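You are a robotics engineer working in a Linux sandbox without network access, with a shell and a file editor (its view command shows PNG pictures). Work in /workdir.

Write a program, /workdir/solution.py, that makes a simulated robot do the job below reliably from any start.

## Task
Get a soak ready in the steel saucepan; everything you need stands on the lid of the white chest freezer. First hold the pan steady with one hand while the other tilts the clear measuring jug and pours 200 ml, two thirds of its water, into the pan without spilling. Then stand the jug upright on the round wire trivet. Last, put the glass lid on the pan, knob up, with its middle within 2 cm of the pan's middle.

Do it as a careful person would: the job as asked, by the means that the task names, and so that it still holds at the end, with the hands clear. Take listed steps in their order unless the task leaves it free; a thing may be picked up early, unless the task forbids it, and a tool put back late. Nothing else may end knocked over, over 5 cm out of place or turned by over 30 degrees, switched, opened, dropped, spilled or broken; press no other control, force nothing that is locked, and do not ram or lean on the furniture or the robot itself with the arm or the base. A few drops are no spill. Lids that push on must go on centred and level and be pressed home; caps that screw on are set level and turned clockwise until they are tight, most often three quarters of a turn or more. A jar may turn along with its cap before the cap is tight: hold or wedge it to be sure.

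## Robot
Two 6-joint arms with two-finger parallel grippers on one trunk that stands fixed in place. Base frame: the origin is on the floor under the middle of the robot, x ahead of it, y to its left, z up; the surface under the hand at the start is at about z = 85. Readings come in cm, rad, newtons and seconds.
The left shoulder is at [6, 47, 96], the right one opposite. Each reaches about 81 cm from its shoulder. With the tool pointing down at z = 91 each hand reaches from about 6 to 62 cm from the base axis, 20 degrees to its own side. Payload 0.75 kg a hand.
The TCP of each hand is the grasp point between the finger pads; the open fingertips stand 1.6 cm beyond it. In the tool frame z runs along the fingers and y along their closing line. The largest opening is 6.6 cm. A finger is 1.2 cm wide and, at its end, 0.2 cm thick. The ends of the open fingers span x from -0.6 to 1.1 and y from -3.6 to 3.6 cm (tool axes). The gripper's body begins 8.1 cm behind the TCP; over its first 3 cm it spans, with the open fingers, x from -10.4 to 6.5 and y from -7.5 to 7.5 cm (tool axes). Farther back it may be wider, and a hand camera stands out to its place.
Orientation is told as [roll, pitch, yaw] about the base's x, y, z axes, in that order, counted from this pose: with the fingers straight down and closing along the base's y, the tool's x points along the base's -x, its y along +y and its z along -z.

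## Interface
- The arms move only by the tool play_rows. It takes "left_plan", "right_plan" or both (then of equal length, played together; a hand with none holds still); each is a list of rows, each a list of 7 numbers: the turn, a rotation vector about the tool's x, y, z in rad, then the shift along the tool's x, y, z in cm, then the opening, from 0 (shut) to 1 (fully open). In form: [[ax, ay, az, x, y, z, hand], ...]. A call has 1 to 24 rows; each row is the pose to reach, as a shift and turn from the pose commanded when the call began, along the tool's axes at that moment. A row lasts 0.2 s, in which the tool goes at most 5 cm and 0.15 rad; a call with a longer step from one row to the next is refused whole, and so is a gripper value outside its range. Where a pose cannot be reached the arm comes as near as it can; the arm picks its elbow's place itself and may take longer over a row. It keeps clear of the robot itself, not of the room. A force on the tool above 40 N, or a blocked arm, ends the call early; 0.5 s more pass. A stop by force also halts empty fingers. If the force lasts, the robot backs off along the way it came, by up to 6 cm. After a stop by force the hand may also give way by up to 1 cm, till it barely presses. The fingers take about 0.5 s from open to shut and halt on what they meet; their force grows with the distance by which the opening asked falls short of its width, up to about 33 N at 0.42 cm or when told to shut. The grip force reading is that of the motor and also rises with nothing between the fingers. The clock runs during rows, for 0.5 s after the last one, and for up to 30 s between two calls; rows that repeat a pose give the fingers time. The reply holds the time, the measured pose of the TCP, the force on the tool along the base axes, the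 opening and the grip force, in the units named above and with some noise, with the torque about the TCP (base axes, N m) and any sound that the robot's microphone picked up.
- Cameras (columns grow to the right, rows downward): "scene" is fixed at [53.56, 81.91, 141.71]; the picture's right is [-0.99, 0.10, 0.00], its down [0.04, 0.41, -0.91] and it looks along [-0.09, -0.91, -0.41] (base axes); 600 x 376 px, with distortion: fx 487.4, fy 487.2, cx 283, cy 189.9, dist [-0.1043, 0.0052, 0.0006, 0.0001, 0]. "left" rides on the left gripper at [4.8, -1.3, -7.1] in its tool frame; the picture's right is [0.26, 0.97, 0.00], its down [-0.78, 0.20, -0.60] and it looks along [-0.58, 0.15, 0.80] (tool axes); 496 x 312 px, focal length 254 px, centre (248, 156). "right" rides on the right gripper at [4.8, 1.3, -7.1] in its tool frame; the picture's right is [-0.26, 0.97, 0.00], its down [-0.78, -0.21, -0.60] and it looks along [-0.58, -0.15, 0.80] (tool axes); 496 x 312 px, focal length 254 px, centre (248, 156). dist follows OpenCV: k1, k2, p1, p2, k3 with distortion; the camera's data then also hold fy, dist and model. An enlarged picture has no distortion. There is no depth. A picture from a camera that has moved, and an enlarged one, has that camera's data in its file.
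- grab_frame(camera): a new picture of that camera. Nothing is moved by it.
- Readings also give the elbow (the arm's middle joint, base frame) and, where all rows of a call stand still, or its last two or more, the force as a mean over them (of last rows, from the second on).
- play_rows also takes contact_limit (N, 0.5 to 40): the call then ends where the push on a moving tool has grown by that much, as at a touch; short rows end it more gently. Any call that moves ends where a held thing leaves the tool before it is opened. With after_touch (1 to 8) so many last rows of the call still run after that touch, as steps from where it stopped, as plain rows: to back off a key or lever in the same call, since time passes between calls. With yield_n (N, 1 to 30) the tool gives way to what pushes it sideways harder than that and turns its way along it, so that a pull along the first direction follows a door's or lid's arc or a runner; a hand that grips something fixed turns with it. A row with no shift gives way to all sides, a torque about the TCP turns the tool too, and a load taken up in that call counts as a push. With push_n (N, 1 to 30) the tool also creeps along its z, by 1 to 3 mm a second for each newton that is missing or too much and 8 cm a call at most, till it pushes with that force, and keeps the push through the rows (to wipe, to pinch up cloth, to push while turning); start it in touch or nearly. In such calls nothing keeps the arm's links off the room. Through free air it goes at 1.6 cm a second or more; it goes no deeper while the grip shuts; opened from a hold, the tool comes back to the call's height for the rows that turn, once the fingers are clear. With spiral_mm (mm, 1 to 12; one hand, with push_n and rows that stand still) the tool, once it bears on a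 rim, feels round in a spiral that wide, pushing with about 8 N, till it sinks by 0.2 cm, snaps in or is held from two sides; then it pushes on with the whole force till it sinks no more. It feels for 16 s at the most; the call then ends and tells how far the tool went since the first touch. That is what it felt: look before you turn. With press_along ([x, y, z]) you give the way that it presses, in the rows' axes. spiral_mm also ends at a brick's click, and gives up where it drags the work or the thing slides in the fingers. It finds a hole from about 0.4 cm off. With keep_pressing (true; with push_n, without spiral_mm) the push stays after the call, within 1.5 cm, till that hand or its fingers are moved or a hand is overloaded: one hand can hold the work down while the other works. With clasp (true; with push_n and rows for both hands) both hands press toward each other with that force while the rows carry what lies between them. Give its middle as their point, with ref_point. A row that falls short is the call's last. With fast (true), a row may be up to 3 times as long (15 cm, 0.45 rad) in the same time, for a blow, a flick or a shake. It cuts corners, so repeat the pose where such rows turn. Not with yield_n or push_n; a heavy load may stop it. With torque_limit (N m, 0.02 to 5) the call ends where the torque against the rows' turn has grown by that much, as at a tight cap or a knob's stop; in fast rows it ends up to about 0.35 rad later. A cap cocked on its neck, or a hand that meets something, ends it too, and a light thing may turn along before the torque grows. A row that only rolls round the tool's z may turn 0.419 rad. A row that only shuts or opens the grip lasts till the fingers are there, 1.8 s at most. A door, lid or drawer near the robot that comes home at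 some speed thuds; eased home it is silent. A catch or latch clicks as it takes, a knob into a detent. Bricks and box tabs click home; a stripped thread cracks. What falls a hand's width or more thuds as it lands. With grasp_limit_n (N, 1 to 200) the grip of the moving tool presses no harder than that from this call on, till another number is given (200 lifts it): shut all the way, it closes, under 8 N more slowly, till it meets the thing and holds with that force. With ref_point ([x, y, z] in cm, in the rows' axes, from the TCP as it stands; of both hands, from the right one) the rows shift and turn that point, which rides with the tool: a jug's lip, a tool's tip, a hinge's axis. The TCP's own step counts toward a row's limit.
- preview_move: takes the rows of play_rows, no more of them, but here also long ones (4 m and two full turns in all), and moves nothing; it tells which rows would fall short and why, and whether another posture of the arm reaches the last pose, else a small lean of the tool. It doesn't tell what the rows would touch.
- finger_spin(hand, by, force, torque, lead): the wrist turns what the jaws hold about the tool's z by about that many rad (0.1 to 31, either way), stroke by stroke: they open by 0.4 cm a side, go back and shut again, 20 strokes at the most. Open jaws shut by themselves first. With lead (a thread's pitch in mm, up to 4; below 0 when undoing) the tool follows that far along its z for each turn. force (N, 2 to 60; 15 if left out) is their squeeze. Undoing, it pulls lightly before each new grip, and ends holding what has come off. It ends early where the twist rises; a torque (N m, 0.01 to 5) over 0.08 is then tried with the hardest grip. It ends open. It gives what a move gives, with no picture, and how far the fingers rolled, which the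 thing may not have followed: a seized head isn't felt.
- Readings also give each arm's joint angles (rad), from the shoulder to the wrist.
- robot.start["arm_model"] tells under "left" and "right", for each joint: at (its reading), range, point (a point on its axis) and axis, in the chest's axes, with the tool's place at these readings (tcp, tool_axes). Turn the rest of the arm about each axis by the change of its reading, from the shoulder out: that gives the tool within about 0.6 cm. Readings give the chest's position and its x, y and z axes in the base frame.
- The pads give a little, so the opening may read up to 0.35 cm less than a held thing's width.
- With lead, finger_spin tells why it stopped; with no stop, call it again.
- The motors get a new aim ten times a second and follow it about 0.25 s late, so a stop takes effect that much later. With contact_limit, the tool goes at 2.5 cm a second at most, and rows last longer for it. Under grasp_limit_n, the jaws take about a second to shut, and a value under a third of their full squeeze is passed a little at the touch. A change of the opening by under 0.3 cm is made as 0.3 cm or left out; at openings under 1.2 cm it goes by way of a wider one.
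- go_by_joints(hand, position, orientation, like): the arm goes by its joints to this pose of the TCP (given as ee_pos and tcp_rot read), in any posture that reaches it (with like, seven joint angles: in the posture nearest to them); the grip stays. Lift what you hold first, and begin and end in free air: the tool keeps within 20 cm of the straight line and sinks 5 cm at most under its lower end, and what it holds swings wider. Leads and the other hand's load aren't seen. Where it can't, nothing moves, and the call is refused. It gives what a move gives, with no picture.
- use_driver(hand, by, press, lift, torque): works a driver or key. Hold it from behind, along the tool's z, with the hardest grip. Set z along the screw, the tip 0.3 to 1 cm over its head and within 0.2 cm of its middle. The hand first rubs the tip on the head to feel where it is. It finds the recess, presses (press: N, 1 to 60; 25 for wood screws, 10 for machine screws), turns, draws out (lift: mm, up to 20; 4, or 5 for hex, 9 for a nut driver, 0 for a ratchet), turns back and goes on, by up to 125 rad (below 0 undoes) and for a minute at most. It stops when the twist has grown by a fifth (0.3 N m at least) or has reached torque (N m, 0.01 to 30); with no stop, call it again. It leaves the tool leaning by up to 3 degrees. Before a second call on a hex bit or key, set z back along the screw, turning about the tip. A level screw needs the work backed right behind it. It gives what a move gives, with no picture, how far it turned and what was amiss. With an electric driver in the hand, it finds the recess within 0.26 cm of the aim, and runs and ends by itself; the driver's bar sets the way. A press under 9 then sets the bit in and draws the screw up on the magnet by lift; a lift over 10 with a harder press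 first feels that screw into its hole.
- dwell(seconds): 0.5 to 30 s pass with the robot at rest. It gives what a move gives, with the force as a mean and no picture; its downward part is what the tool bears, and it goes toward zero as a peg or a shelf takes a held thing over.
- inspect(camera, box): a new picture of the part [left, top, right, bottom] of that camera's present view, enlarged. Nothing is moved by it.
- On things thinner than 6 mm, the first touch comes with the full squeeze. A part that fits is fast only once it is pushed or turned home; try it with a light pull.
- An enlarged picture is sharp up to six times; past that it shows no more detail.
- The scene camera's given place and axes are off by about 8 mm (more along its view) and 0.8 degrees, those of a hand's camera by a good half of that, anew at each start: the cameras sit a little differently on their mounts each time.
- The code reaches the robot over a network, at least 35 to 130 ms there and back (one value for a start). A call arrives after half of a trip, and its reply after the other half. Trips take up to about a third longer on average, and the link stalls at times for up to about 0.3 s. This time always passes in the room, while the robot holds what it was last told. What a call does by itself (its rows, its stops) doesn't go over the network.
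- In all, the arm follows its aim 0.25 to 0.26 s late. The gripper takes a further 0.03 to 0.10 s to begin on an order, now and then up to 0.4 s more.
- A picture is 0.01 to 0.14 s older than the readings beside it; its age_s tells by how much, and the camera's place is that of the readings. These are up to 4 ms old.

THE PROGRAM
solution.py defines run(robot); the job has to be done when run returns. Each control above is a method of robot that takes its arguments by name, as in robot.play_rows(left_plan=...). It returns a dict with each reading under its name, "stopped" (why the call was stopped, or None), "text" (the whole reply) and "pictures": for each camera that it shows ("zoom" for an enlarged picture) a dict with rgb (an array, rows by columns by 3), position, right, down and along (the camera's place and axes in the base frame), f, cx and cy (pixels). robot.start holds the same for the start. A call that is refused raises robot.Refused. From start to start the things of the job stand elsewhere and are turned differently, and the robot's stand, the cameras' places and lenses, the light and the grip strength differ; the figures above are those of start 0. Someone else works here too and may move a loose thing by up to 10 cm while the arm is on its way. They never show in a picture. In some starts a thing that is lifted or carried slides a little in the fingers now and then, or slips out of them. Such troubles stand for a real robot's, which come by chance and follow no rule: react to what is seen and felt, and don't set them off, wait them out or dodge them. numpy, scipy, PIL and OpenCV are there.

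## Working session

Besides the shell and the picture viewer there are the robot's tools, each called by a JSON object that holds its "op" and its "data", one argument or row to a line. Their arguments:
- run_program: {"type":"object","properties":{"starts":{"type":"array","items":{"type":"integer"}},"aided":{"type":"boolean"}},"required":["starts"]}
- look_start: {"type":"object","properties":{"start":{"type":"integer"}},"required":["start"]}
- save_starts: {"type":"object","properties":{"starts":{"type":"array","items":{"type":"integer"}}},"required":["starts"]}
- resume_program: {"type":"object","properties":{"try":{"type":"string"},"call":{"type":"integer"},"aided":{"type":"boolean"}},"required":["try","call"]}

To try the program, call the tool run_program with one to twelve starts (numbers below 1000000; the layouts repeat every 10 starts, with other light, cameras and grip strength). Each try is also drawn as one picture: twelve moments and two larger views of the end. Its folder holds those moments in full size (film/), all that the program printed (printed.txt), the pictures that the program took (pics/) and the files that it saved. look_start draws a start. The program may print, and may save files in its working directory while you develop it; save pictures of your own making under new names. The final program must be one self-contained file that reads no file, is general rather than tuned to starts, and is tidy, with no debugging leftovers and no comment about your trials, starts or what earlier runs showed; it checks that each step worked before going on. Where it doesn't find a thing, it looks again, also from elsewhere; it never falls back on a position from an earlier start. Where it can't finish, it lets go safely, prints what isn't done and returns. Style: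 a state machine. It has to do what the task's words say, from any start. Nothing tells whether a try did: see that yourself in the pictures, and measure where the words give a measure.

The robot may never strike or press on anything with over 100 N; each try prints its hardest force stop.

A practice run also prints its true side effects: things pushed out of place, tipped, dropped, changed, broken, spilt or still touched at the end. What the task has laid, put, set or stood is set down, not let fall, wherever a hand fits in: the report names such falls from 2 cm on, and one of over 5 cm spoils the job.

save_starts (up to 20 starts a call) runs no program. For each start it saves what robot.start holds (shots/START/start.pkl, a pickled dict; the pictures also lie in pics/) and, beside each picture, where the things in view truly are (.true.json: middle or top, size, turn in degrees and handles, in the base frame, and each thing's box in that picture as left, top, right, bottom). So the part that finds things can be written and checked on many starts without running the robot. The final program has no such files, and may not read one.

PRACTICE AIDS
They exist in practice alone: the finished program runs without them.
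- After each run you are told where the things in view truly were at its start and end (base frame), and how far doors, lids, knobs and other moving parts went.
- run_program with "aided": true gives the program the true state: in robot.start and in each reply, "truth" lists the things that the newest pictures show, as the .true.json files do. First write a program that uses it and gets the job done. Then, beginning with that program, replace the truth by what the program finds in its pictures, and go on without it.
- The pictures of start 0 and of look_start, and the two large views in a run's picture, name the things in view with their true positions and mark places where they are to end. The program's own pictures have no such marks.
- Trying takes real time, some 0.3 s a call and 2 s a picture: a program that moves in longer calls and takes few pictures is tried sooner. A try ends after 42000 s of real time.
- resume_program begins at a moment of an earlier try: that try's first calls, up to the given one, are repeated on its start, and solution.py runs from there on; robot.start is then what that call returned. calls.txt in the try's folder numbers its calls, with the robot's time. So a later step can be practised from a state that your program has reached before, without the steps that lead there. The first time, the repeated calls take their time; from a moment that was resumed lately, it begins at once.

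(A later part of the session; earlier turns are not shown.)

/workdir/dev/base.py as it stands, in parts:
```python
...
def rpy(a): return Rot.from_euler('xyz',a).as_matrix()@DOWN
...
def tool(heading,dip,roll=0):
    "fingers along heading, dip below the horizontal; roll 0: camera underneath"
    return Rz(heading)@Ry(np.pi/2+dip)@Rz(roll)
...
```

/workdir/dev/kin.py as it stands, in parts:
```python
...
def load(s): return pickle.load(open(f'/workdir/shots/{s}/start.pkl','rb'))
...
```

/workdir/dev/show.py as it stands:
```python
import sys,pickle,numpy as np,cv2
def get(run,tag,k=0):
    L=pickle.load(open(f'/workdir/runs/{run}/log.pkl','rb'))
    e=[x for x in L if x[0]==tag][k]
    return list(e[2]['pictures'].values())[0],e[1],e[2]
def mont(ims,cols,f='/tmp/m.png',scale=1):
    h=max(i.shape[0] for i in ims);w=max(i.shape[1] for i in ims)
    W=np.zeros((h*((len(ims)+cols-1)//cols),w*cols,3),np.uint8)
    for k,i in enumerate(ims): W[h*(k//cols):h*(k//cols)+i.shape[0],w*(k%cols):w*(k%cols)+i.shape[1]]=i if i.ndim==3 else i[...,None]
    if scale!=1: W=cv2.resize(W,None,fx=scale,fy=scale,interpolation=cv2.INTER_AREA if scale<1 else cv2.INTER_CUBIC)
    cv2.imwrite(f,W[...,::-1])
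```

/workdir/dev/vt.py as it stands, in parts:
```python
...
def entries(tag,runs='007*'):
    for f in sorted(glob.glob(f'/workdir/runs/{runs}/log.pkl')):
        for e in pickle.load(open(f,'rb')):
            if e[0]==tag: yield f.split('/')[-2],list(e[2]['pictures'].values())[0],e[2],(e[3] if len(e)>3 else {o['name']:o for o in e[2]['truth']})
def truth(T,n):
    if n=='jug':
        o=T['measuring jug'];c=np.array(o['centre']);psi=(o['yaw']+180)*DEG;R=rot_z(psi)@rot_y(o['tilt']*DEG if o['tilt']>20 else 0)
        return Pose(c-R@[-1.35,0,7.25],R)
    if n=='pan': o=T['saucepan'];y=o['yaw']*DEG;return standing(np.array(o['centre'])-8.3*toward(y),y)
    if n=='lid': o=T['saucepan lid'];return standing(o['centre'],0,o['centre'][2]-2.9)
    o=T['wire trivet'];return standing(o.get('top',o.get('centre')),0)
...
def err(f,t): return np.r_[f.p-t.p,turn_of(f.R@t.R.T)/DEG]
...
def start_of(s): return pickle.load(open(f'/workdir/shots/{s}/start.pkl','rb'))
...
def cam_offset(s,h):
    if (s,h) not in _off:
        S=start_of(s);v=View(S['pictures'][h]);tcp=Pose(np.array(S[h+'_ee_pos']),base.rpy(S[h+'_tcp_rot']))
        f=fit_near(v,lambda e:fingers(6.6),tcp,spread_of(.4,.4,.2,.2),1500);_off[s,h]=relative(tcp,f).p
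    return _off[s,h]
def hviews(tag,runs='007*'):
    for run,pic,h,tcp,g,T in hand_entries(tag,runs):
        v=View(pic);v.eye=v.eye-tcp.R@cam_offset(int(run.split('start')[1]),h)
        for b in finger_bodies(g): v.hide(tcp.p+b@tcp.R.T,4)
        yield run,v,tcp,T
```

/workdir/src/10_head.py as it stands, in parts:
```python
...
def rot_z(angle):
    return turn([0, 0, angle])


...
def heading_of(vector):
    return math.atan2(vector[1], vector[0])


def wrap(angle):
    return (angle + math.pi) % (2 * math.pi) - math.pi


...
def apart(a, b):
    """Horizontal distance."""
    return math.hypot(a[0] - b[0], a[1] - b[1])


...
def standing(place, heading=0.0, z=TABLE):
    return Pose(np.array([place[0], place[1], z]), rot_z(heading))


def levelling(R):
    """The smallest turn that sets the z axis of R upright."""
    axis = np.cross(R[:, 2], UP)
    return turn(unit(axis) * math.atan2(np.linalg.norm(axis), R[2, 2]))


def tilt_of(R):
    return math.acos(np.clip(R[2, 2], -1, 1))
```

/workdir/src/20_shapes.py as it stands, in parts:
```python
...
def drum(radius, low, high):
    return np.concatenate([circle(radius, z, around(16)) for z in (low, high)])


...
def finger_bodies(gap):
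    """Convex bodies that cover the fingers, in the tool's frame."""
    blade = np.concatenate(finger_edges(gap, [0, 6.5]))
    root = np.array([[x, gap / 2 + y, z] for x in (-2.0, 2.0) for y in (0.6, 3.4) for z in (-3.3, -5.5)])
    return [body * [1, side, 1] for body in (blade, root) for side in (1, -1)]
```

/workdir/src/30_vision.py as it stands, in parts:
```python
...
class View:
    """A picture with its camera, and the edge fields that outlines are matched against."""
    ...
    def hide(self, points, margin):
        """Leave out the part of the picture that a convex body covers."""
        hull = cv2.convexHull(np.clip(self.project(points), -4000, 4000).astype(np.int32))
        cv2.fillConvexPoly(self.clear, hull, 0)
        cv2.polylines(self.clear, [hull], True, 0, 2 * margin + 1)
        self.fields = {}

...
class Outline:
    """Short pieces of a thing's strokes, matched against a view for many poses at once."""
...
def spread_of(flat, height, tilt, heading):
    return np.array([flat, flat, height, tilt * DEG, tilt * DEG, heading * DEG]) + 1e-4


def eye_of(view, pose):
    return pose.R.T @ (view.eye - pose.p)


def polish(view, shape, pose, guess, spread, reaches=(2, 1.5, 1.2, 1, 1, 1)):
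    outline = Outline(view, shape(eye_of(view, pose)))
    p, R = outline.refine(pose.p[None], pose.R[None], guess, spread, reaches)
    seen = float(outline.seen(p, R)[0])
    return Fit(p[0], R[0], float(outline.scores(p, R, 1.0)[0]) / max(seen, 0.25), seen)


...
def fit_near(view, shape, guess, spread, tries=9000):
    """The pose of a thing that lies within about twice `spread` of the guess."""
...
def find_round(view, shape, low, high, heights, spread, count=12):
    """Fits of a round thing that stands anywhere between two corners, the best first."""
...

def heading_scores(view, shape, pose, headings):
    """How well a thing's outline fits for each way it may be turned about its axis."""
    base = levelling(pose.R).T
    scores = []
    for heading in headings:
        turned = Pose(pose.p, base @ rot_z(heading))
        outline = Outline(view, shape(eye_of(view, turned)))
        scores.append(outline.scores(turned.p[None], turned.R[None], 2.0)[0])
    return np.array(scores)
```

View /tmp/m.png

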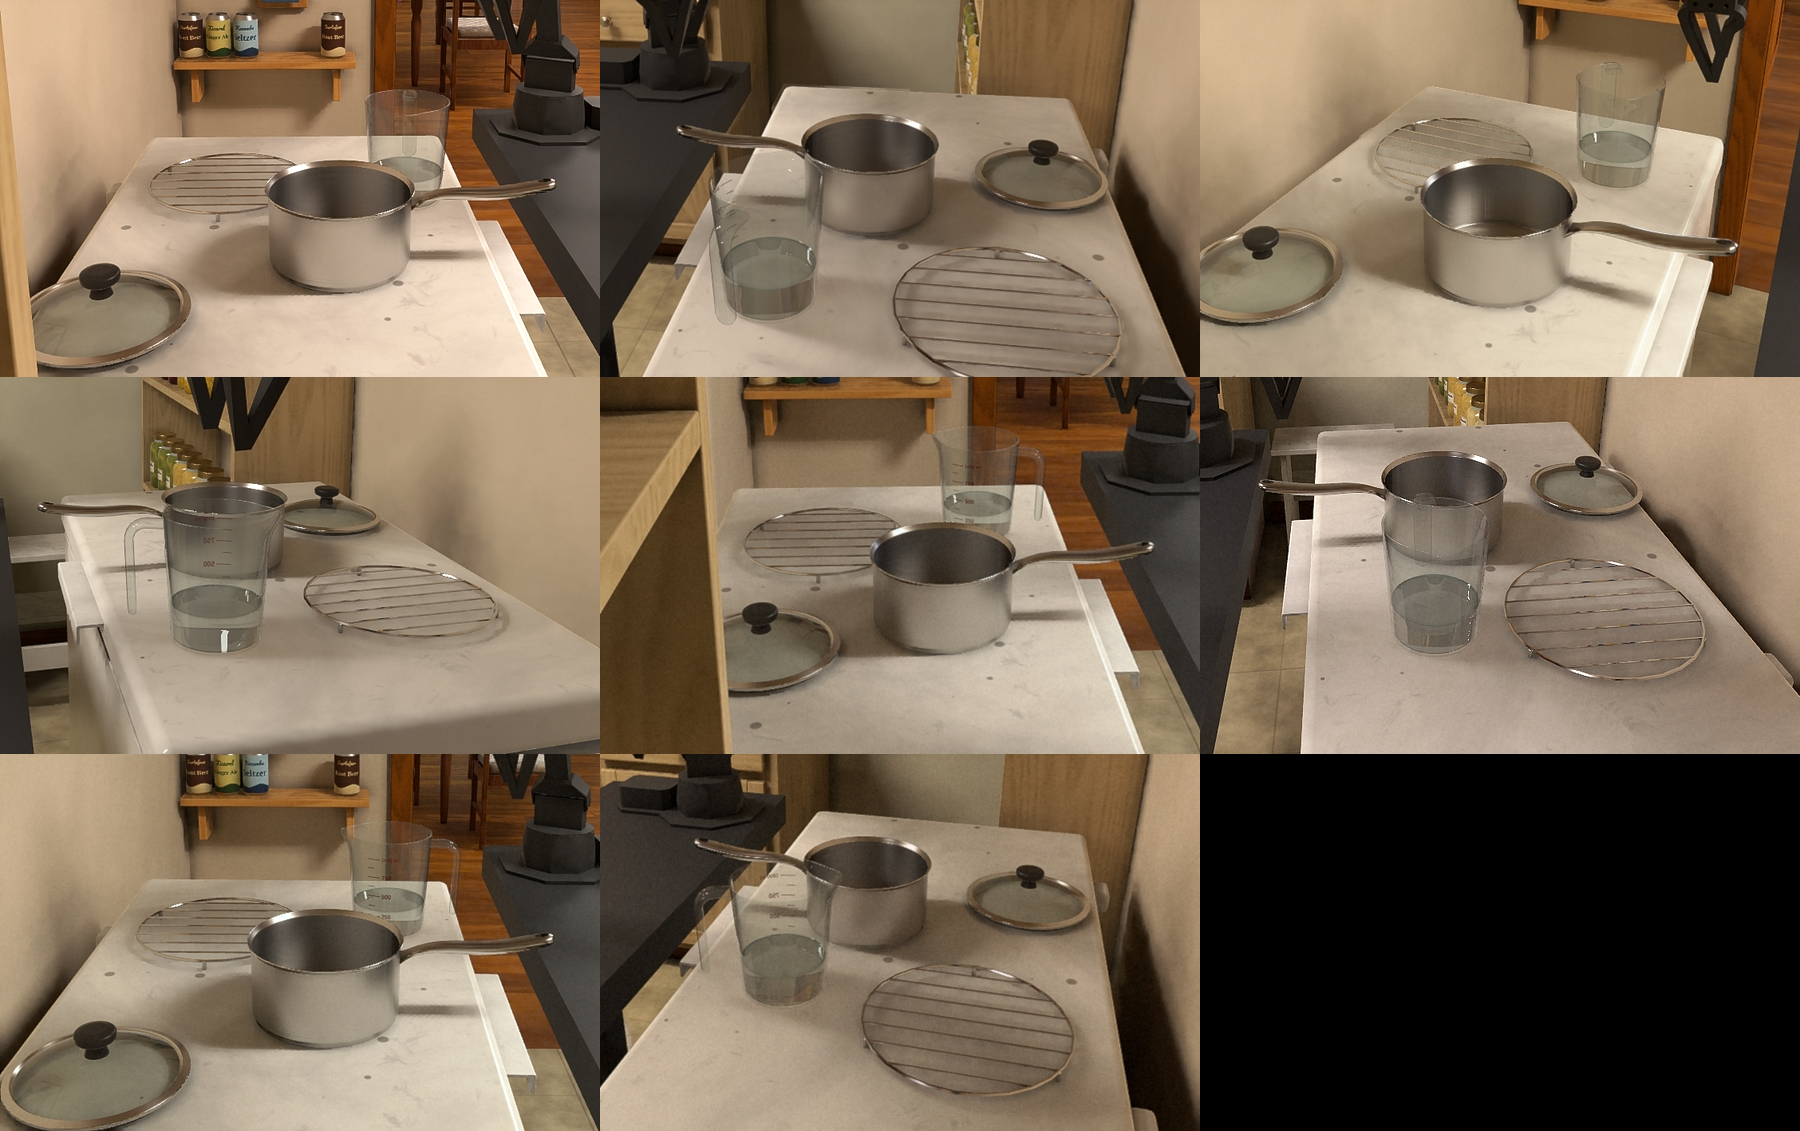

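```bash
cd /workdir; python - <<'E'
s=open('/workdir/src/30_vision.py').read()
i=s.index('def heading_scores')
s=s[:i]+'''def fit_turned(view, shape, body, guess, spread):
    """Fits of a thing whose round body has been found, for each likely way it is turned, the best first."""
    lean = levelling(body.R).T
    headings = np.arange(0, 360, 4) * DEG
    scores = []
    for heading in headings:
        pose = Pose(body.p, lean @ rot_z(heading))
        scores.append(Outline(view, shape(eye_of(view, pose))).scores(pose.p[None], pose.R[None], 2.0)[0])
    scores = np.array(scores)
    peaks = np.flatnonzero((scores >= np.roll(scores, 1)) & (scores >= np.roll(scores, -1)))
    loose = np.r_[spread[:5], 10 * DEG]
    return sorted((polish(view, shape, Pose(body.p, lean @ rot_z(heading)), Pose(guess.p, rot_z(heading)), loose,
                          (3, 2.5, 2, 2, 1.5, 1.2, 1, 1))
                   for heading in headings[peaks[np.argsort(-scores[peaks])[:5]]]), key=lambda fit: -fit.score)


'''
open('/workdir/src/30_vision.py','w').write(s)
E
cat >> dev/vt.py <<'E'
import json
def start_truth(s):
    T={}
    for f in glob.glob(f'/workdir/shots/{s}/pics/*.true.json'): T.update({o['name']:o for o in json.load(open(f))['things']})
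    return T
def start_view(s,h):
    S=start_of(s);v=View(S['pictures'][h]);tcp=Pose(np.array(S[h+'_ee_pos']),base.rpy(S[h+'_tcp_rot']))
    v.eye=v.eye-tcp.R@cam_offset(s,h)
    for b in finger_bodies(6.6): v.hide(tcp.p+b@tcp.R.T,4)
    return v
RS={'jug':round_jug,'pan':round_pan,'lid':lid,'trivet':round_trivet};FS={'jug':full_jug,'pan':pan,'lid':lid,'trivet':trivet}
def dh(f,t): return wrap(heading_of(f.R[:,0])-heading_of(t.R[:,0]))/DEG
E
cat > /tmp/a.py <<'E'
exec(open('/workdir/dev/vt.py').read())
ss=spread_of(2,1.2,.7,.1)
for n in ['jug','pan','trivet']:
  for run,pic,r,T in entries('z'+n):
    v=View(pic);t=truth(T,n);t0=time.time()
    if n!='pan':
        P=truth(T,'pan')
        if apart(P.p,v.eye)<apart(t.p,v.eye): v.hide(P.p+drum(9,0,9.3),8)
    g=standing(t.p+[1,1.5,0]);b=fit_near(v,RS[n],g,ss,3000);fs=fit_turned(v,FS[n],b,g,ss)
    print(n,run,f'{b.score:.2f}',[(round(dh(f,t)),round(f.score,2)) for f in fs],err(fs[0],t)[:3],f'{fs[0].seen:.2f} {time.time()-t0:.1f}s')
sp=spread_of(3,1.5,3,.1)
def test(v,T,names):
    o=[]
    for n in names:
        t=truth(T,n);t0=time.time();fs=find_round(v,RS[n],(28,-36),(80,42),[84.,86.5],sp)
        fs=[fit_turned(v,FS[n],f,standing(f.p),sp) if n!='lid' else [f] for f in fs[:3]]
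        good=[f for f in fs if apart(f[0].p,t.p)<5];bad=[f[0] for f in fs if apart(f[0].p,t.p)>=5]
        g=max(good,key=lambda f:f[0].score) if good else None
        o.append(f"{n} "+(f"{g[0].score:.2f}/{g[0].seen:.1f} d{apart(g[0].p,t.p):.1f} h{[(round(dh(f,t)),round(f.score,2)) for f in g[:2]]}" if g else 'NONE')+' vs '+' '.join(f'{b.score:.2f}/{b.seen:.1f}' for b in bad[:1])+f' {time.time()-t0:.1f}s')
    return ' | '.join(o)
for run,v,tcp,T in hviews('topjug'): print('top',run,test(v,T,['jug']))
for s in range(12):
    print(s,test(start_view(s,'right'),start_truth(s),['jug','trivet']),'|',test(start_view(s,'left'),start_truth(s),['pan','lid']))
E
time python /tmp/a.py
```

```text
jug 007_start12 0.59 [(0, 0.57), (13, 0.53), (21, 0.51), (8, 0.5), (-29, 0.48)] [ 0.39  1.45 -2.39] 0.72 0.2s
jug 007_start16 0.67 [(0, 0.67), (-16, 0.56), (14, 0.54), (174, 0.52), (48, 0.52)] [ 1.26 -0.84 -0.5 ] 1.00 0.2s
jug 007_start17 0.60 [(1, 0.61), (-13, 0.5), (15, 0.49), (147, 0.49), (22, 0.48)] [ 0.31 -0.57 -0.19] 1.00 0.2s
jug 007_start18 0.55 [(0, 0.62), (-62, 0.47), (110, 0.46), (124, 0.45), (-140, 0.45)] [-1.12  0.32  0.08] 1.00 0.2s
jug 007_start3 0.59 [(0, 0.65), (110, 0.5), (-48, 0.5), (26, 0.49), (98, 0.48)] [ 0.4   0.37 -1.26] 0.81 0.2s
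jug 007_start5 0.58 [(1, 0.56), (-170, 0.49), (24, 0.47), (-56, 0.46), (-155, 0.46)] [ 0.06 -0.41  0.64] 1.00 0.2s
jug 007_start8 0.61 [(2, 0.66), (-56, 0.53), (97, 0.53), (111, 0.51), (72, 0.48)] [ 1.93 -0.25 -0.74] 0.82 0.3s
jug 007_start9 0.58 [(-1, 0.6), (105, 0.47), (-61, 0.45), (64, 0.45), (-122, 0.44)] [-0.75  1.18  0.8 ] 1.00 0.2s
pan 007_start12 0.77 [(-176, 0.77), (0, 0.73), (155, 0.69), (-9, 0.67), (144, 0.66)] [ 0.49  1.19 -2.22] 0.84 0.2s
pan 007_start16 0.85 [(0, 0.83), (151, 0.76), (140, 0.71), (9, 0.69), (52, 0.62)] [ 1.35 -1.01 -0.59] 1.00 0.2s
pan 007_start17 0.79 [(0, 0.77), (-175, 0.69), (-7, 0.68), (177, 0.68), (-40, 0.61)] [ 0.18 -0.54 -0.32] 1.00 0.1s
pan 007_start18 0.75 [(0, 0.77), (166, 0.7), (-15, 0.66), (12, 0.65), (113, 0.62)] [-1.44  0.23 -0.18] 1.00 0.2s
pan 007_start3 0.77 [(179, 0.77), (0, 0.74), (147, 0.67), (-9, 0.63), (136, 0.62)] [ 0.29  0.32 -1.17] 0.84 0.2s
pan 007_start5 0.78 [(1, 0.77), (150, 0.68), (-170, 0.68), (-160, 0.64), (8, 0.64)] [-0.27 -0.39  0.52] 1.00 0.2s
pan 007_start8 0.77 [(1, 0.77), (-7, 0.66), (148, 0.66), (12, 0.62), (140, 0.62)] [ 1.51  0.04 -0.55] 1.00 0.2s
pan 007_start9 0.82 [(0, 0.79), (8, 0.69), (148, 0.68), (48, 0.64), (38, 0.63)] [-0.78  1.07  1.  ] 1.00 0.2s
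trivet 007_start12 0.79 [(-178, 0.8), (2, 0.8), (20, 0.59), (-160, 0.59), (28, 0.58)] [ 0.28  1.93 -2.27] 0.74 0.1s
trivet 007_start16 0.82 [(0, 0.86), (-180, 0.86), (20, 0.61), (-160, 0.61), (162, 0.6)] [ 1.3  -1.   -0.33] 1.00 0.1s
trivet 007_start17 0.74 [(0, 0.8), (180, 0.8), (20, 0.6), (-20, 0.56), (160, 0.56)] [-0.11  0.67 -0.03] 0.72 0.1s
trivet 007_start18 0.72 [(-1, 0.75), (179, 0.75), (160, 0.58), (-20, 0.58), (24, 0.58)] [-1.38  0.48 -0.31] 1.00 0.1s
trivet 007_start3 0.84 [(0, 0.84), (-180, 0.84), (-159, 0.6), (-19, 0.59), (161, 0.59)] [ 0.21  0.19 -1.19] 0.80 0.1s
trivet 007_start5 0.82 [(-1, 0.74), (179, 0.74), (-155, 0.6), (161, 0.57), (-19, 0.57)] [0.04 0.07 0.32] 1.00 0.1s
trivet 007_start8 0.82 [(-178, 0.77), (2, 0.77), (-141, 0.59), (25, 0.59), (-155, 0.59)] [ 1.79 -0.01 -0.74] 0.80 0.1s
trivet 007_start9 0.88 [(0, 0.92), (-180, 0.92), (161, 0.65), (-154, 0.64), (26, 0.64)] [-0.77  0.57  0.84] 1.00 0.1s
top 007_start12 jug 0.64/0.9 d0.6 h[(1, 0.64), (37, 0.52)] vs  0.6s
top 007_start16 jug 0.68/0.9 d0.8 h[(-1, 0.68), (40, 0.56)] vs  0.5s
top 007_start17 jug 0.69/0.9 d0.6 h[(0, 0.69), (18, 0.59)] vs  0.6s
top 007_start18 jug 0.61/1.0 d2.1 h[(-2, 0.61), (139, 0.46)] vs  0.6s
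top 007_start3 jug 0.71/1.0 d1.3 h[(1, 0.71), (19, 0.62)] vs  0.6s
top 007_start5 jug 0.58/1.0 d0.3 h[(-4, 0.58), (-149, 0.52)] vs  0.6s
top 007_start8 jug 0.69/1.0 d2.1 h[(-2, 0.69), (18, 0.59)] vs  0.6s
top 007_start9 jug 0.59/0.8 d2.2 h[(2, 0.59), (87, 0.48)] vs  0.5s
0 jug 0.33/1.0 d1.6 h[(72, 0.33), (56, 0.32)] vs  0.5s | trivet 0.40/1.0 d2.3 h[(5, 0.4), (-175, 0.4)] vs  0.2s | pan 0.78/1.0 d1.8 h[(0, 0.78), (7, 0.61)] vs  0.3s | lid 0.67/1.0 d4.1 h[(20, 0.67)] vs  0.2s
1 jug 0.70/1.0 d2.1 h[(1, 0.7), (-58, 0.61)] vs  0.5s | trivet 0.62/1.0 d2.0 h[(-180, 0.62), (0, 0.62)] vs  0.2s | pan 0.70/0.7 d0.9 h[(0, 0.7), (8, 0.57)] vs  0.3s | lid 0.65/1.0 d1.2 h[(26, 0.65)] vs  0.2s
2 jug 0.56/1.0 d1.3 h[(1, 0.56), (-16, 0.46)] vs  0.5s | trivet 0.59/1.0 d1.3 h[(-180, 0.59), (0, 0.59)] vs  0.2s | pan 0.81/0.8 d1.2 h[(-1, 0.81), (37, 0.61)] vs  0.3s | lid 0.67/1.0 d3.8 h[(24, 0.67)] vs  0.2s
3 jug 0.48/0.9 d0.7 h[(1, 0.48), (16, 0.44)] vs  0.5s | trivet 0.53/1.0 d1.6 h[(2, 0.53), (-178, 0.53)] vs  0.2s | pan 0.60/0.7 d0.6 h[(59, 0.6), (9, 0.59)] vs  0.3s | lid 0.57/1.0 d2.0 h[(22, 0.57)] vs  0.2s
4 jug 0.62/0.9 d0.6 h[(-2, 0.62), (-25, 0.54)] vs  0.5s | trivet 0.60/1.0 d2.1 h[(179, 0.6), (-1, 0.6)] vs  0.3s | pan 0.79/0.6 d1.2 h[(4, 0.79), (-3, 0.64)] vs  0.4s | lid 0.58/1.0 d2.1 h[(24, 0.58)] vs  0.2s
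5 jug 0.44/1.0 d1.4 h[(-5, 0.44), (-90, 0.38)] vs  0.5s | trivet 0.59/1.0 d2.4 h[(177, 0.59), (-4, 0.59)] vs  0.3s | pan 0.74/1.0 d2.5 h[(2, 0.74), (8, 0.57)] vs  0.4s | lid 0.67/1.0 d4.6 h[(30, 0.67)] vs  0.2s
6 jug 0.49/0.9 d1.1 h[(-1, 0.49), (16, 0.44)] vs  0.5s | trivet 0.41/1.0 d1.9 h[(-1, 0.41), (179, 0.41)] vs  0.2s | pan 0.73/0.9 d1.6 h[(1, 0.73), (46, 0.65)] vs  0.4s | lid 0.67/1.0 d2.6 h[(16, 0.67)] vs  0.2s
7 jug 0.71/0.3 d0.9 h[(1, 0.71), (129, 0.66)] vs 0.55/0.3 0.6s | trivet NONE vs 0.34/0.5 0.3s | pan 0.74/0.6 d0.7 h[(-1, 0.74), (-8, 0.61)] vs  0.4s | lid 0.70/1.0 d2.3 h[(37, 0.7)] vs  0.2s
8 jug 0.45/0.9 d2.7 h[(-2, 0.45), (13, 0.41)] vs  0.5s | trivet 0.64/1.0 d3.3 h[(-2, 0.64), (178, 0.64)] vs  0.3s | pan 0.70/0.7 d2.0 h[(3, 0.7), (-3, 0.59)] vs  0.4s | lid 0.68/1.0 d3.3 h[(44, 0.68)] vs  0.2s
9 jug 0.48/1.0 d2.1 h[(2, 0.48), (18, 0.38)] vs  0.5s | trivet 0.52/1.0 d1.5 h[(-177, 0.52), (3, 0.52)] vs  0.2s | pan 0.75/0.7 d1.1 h[(3, 0.75), (10, 0.61)] vs  0.3s | lid 0.68/1.0 d1.9 h[(21, 0.68)] vs  0.2s
10 jug 0.49/0.9 d1.8 h[(13, 0.49), (13, 0.47)] vs  0.5s | trivet 0.51/1.0 d2.5 h[(-174, 0.51), (6, 0.51)] vs  0.2s | pan 0.75/1.0 d1.6 h[(0, 0.75), (-7, 0.58)] vs  0.4s | lid 0.65/1.0 d3.5 h[(22, 0.65)] vs  0.2s
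11 jug 0.72/1.0 d1.9 h[(1, 0.72), (-16, 0.61)] vs  0.5s | trivet 0.64/1.0 d1.9 h[(-178, 0.64), (2, 0.64)] vs  0.2s | pan 0.76/1.0 d1.0 h[(0, 0.76), (7, 0.61)] vs  0.3s | lid 0.61/1.0 d1.7 h[(23, 0.61)] vs  0.2s
real	0m26.383s
user	0m25.838s
sys	0m0.857s
```

```bash
cd /workdir; cat > /tmp/a.py <<'E'
exec(open('/workdir/dev/vt.py').read())
ims=[]
for run in ['006_start0','006_start1','006_start2','006_start4']:
    L=pickle.load(open(f'/workdir/runs/{run}/log.pkl','rb'))
    print(run,[(e[0],list(e[2]['pictures'])[0][0]) for e in L])
    for tag in ['pre','lift','50','up']:
        e=[e for e in L if e[0]==tag][0];pic=list(e[2]['pictures'].values())[0];ims.append(pic['rgb'])
    for e in L:
        o=[o for o in e[2]['truth'] if o['name']=='measuring jug']
        if o and e[0] in('lift','48','50','top','back','up','over','down'):
            R=base.rpy(e[1]['right_tcp_rot']);Rj=R@base.tool(-np.pi/2,20*DEG).T
            print('  ',e[0],round(e[1]['clock'],1),'read tilt',round(tilt_of(Rj)/DEG,1),'true',o[0]['tilt'],'yaw',round(heading_of(Rj[:,0])/DEG),o[0]['yaw']+180,e[1]['right_finger_gap'])
mont(ims,4,scale=.8)
E
time python /tmp/a.py
```

```text
006_start0 [('start', 'z'), ('bg', 'z'), ('pre', 'r'), ('pre', 'r'), ('pre', 'r'), ('in', 'z'), ('shut', 'z'), ('lift', 'z'), ('lift', 'r'), (48, 'z'), (50, 'z'), ('top', 'z'), ('back', 'z'), ('up', 'z'), ('over', 'z'), ('down', 'z'), ('free', 'z'), ('free', 'z'), ('pan', 'z')]Traceback (most recent call last):
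  File "/tmp/a.py", line 7, in <module>
    e=[e for e in L if e[0]==tag][0];pic=list(e[2]['pictures'].values())[0];ims.append(pic['rgb'])
      ~~~~~~~~~~~~~~~~~~~~~~~~~~~^^^
IndexError: list index out of range

real	0m0.296s
user	0m0.443s
sys	0m0.042s
```

View /tmp/m.png

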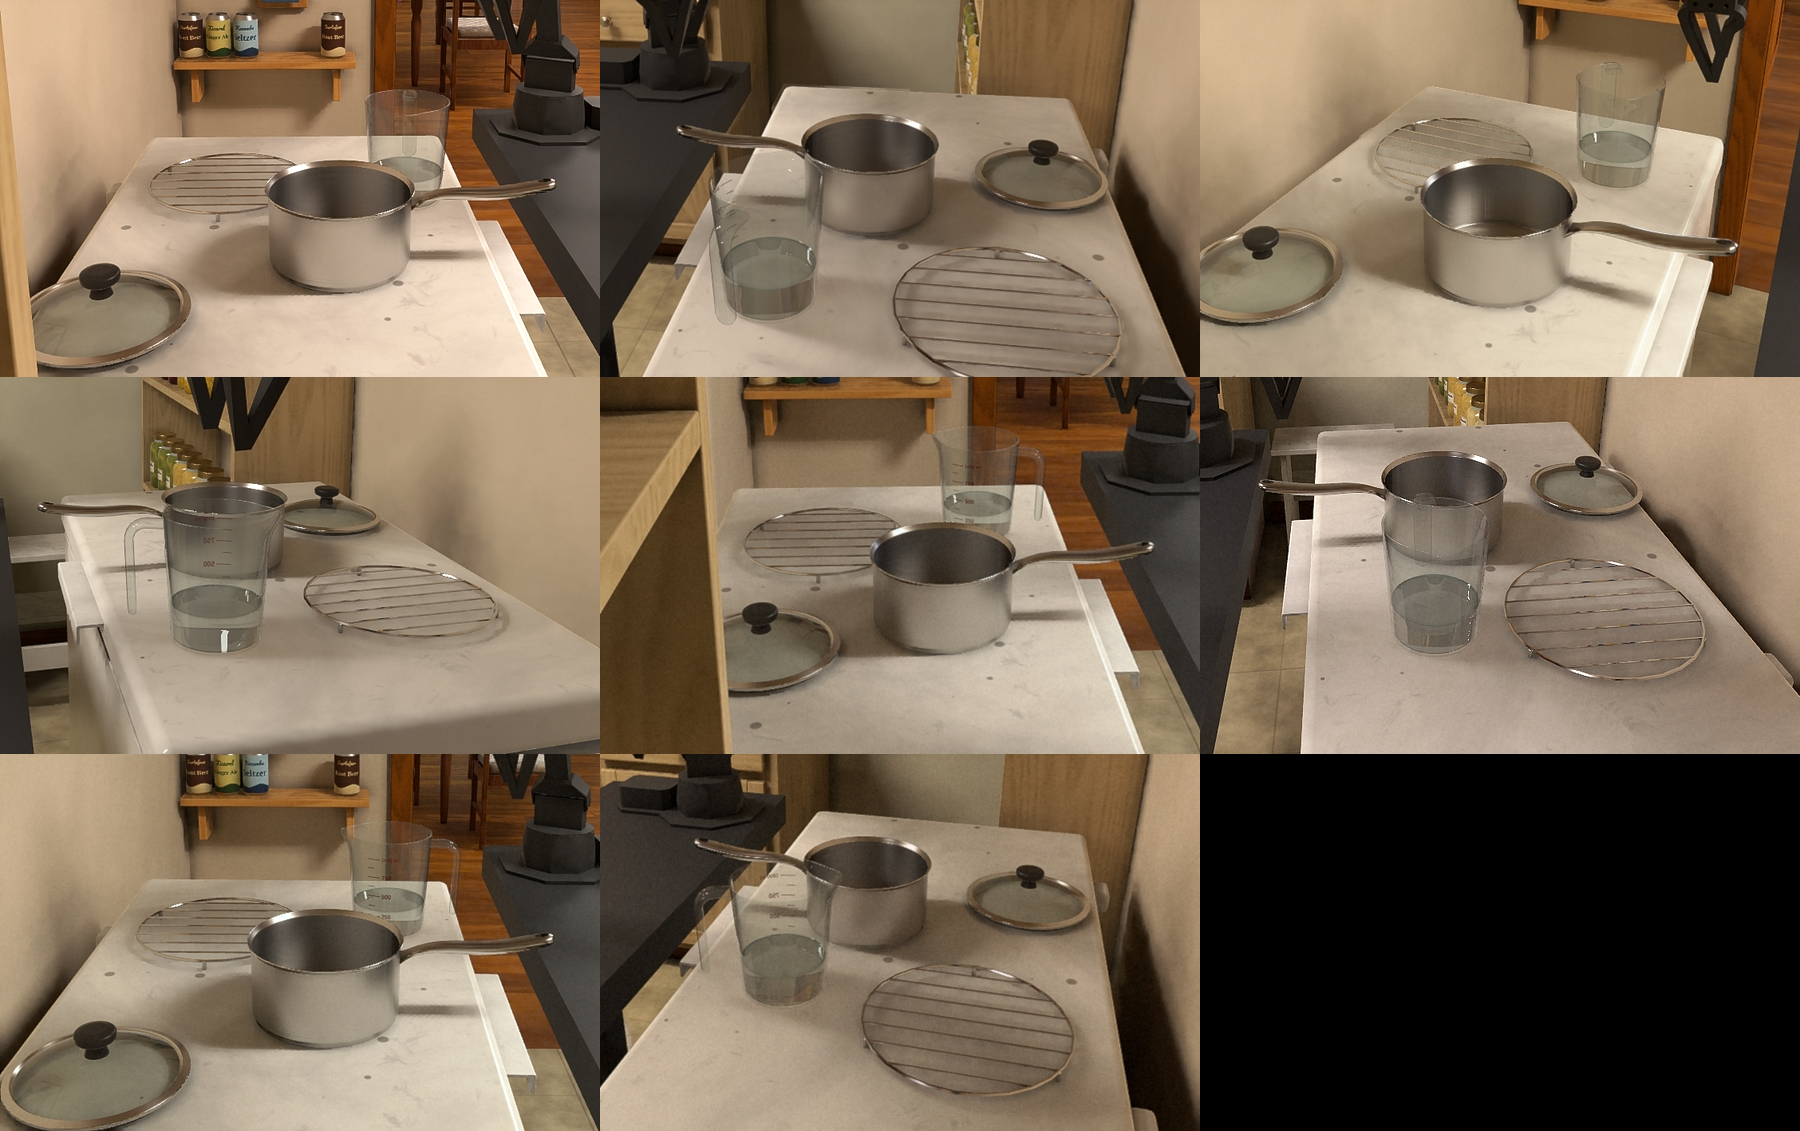

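```bash
cd /workdir; sed -i "s/e\[0\]==tag/str(e[0])==tag/; s/and e\[0\] in(/and str(e[0]) in(/" /tmp/a.py; python /tmp/a.py
```

```text
006_start0 [('start', 'z'), ('bg', 'z'), ('pre', 'r'), ('pre', 'r'), ('pre', 'r'), ('in', 'z'), ('shut', 'z'), ('lift', 'z'), ('lift', 'r'), (48, 'z'), (50, 'z'), ('top', 'z'), ('back', 'z'), ('up', 'z'), ('over', 'z'), ('down', 'z'), ('free', 'z'), ('free', 'z'), ('pan', 'z')]
   lift 29.6 read tilt 0.1 true 4 yaw 73 67.0 0.39
   lift 29.6 read tilt 0.1 true 4 yaw 73 67.0 0.39
   48 42.5 read tilt 44.9 true 48 yaw 125 119.0 0.39
   50 45.1 read tilt 47.3 true 51 yaw 123 117.0 0.39
   top 48.5 read tilt 68.5 true 72 yaw 128 119.0 0.39
   back 50.0 read tilt 45.4 true 49 yaw 124 118.0 0.39
   up 53.9 read tilt 3.5 true 4 yaw 98 92.0 0.39
   over 56.3 read tilt 3.4 true 5 yaw 91 85.0 0.39
   down 59.5 read tilt 4.9 true 4 yaw 90 84.0 0.39
006_start1 [('start', 'z'), ('bg', 'z'), ('pre', 'r'), ('pre', 'r'), ('pre', 'r'), ('in', 'z'), ('shut', 'z'), ('lift', 'z'), ('lift', 'r'), (48, 'z'), (50, 'z'), ('top', 'z'), ('back', 'z'), ('up', 'z'), ('over', 'z'), ('down', 'z'), ('free', 'z'), ('free', 'z'), ('pan', 'z')]
   lift 30.1 read tilt 0.4 true 3 yaw 98 107.0 0.99
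   lift 30.1 read tilt 0.4 true 3 yaw 98 107.0 0.99
   48 43.5 read tilt 44.9 true 50 yaw 105 109.0 0.96
   50 46.9 read tilt 45.1 true 50 yaw 115 118.0 0.96
   top 51.1 read tilt 67.0 true 72 yaw 111 114.0 0.93
   back 52.5 read tilt 43.7 true 49 yaw 117 120.0 0.93
   up 56.2 read tilt 8.4 true 7 yaw 92 97.0 0.96
   over 58.2 read tilt 8.8 true 7 yaw 80 85.0 0.96
   down 61.2 read tilt 9.9 true 7 yaw 80 85.0 0.93
006_start2 [('start', 'z'), ('bg', 'z'), ('pre', 'r'), ('pre', 'r'), ('pre', 'r'), ('in', 'z'), ('shut', 'z'), ('lift', 'z'), ('lift', 'r'), (48, 'z'), (50, 'z'), ('top', 'z'), ('back', 'z'), ('up', 'z'), ('over', 'z'), ('down', 'z'), ('free', 'z'), ('free', 'z'), ('pan', 'z')]
   lift 33.0 read tilt 0.2 true 3 yaw 81 77.0 0.53
   lift 33.0 read tilt 0.2 true 3 yaw 81 77.0 0.53
   48 47.1 read tilt 45.2 true 48 yaw 123 121.0 0.53
   50 49.5 read tilt 47.9 true 51 yaw 119 117.0 0.53
   top 53.1 read tilt 69.4 true 72 yaw 122 119.0 0.53
   back 55.0 read tilt 46.2 true 49 yaw 121 120.0 0.53
   up 59.6 read tilt 3.4 true 3 yaw 95 92.0 0.53
   over 62.3 read tilt 2.6 true 4 yaw 87 84.0 0.53
   down 65.5 read tilt 3.2 true 3 yaw 88 85.0 0.51
006_start4 [('start', 'z'), ('bg', 'z'), ('pre', 'r'), ('pre', 'r'), ('pre', 'r'), ('in', 'z'), ('shut', 'z'), ('lift', 'z'), ('lift', 'r'), (48, 'z'), (50, 'z'), ('top', 'z'), ('back', 'z'), ('up', 'z'), ('over', 'z'), ('down', 'z'), ('free', 'z'), ('free', 'z'), ('pan', 'z')]
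   lift 28.1 read tilt 0.2 true 7 yaw 81 80.0 0.59
   lift 28.1 read tilt 0.2 true 7 yaw 81 80.0 0.59
   48 40.0 read tilt 41.6 true 48 yaw 119 119.0 0.59
   50 41.2 read tilt 43.5 true 50 yaw 117 118.0 0.59
   top 43.2 read tilt 69.8 true 75 yaw 115 118.0 0.59
   back 44.6 read tilt 43.7 true 49 yaw 118 119.0 0.57
   up 48.2 read tilt 5.9 true 1 yaw 93 93.0 0.57
   over 51.1 read tilt 5.4 true 4 yaw 85 83.0 0.45
   down 53.9 read tilt 6.8 true 3 yaw 87 85.0 0.44
```

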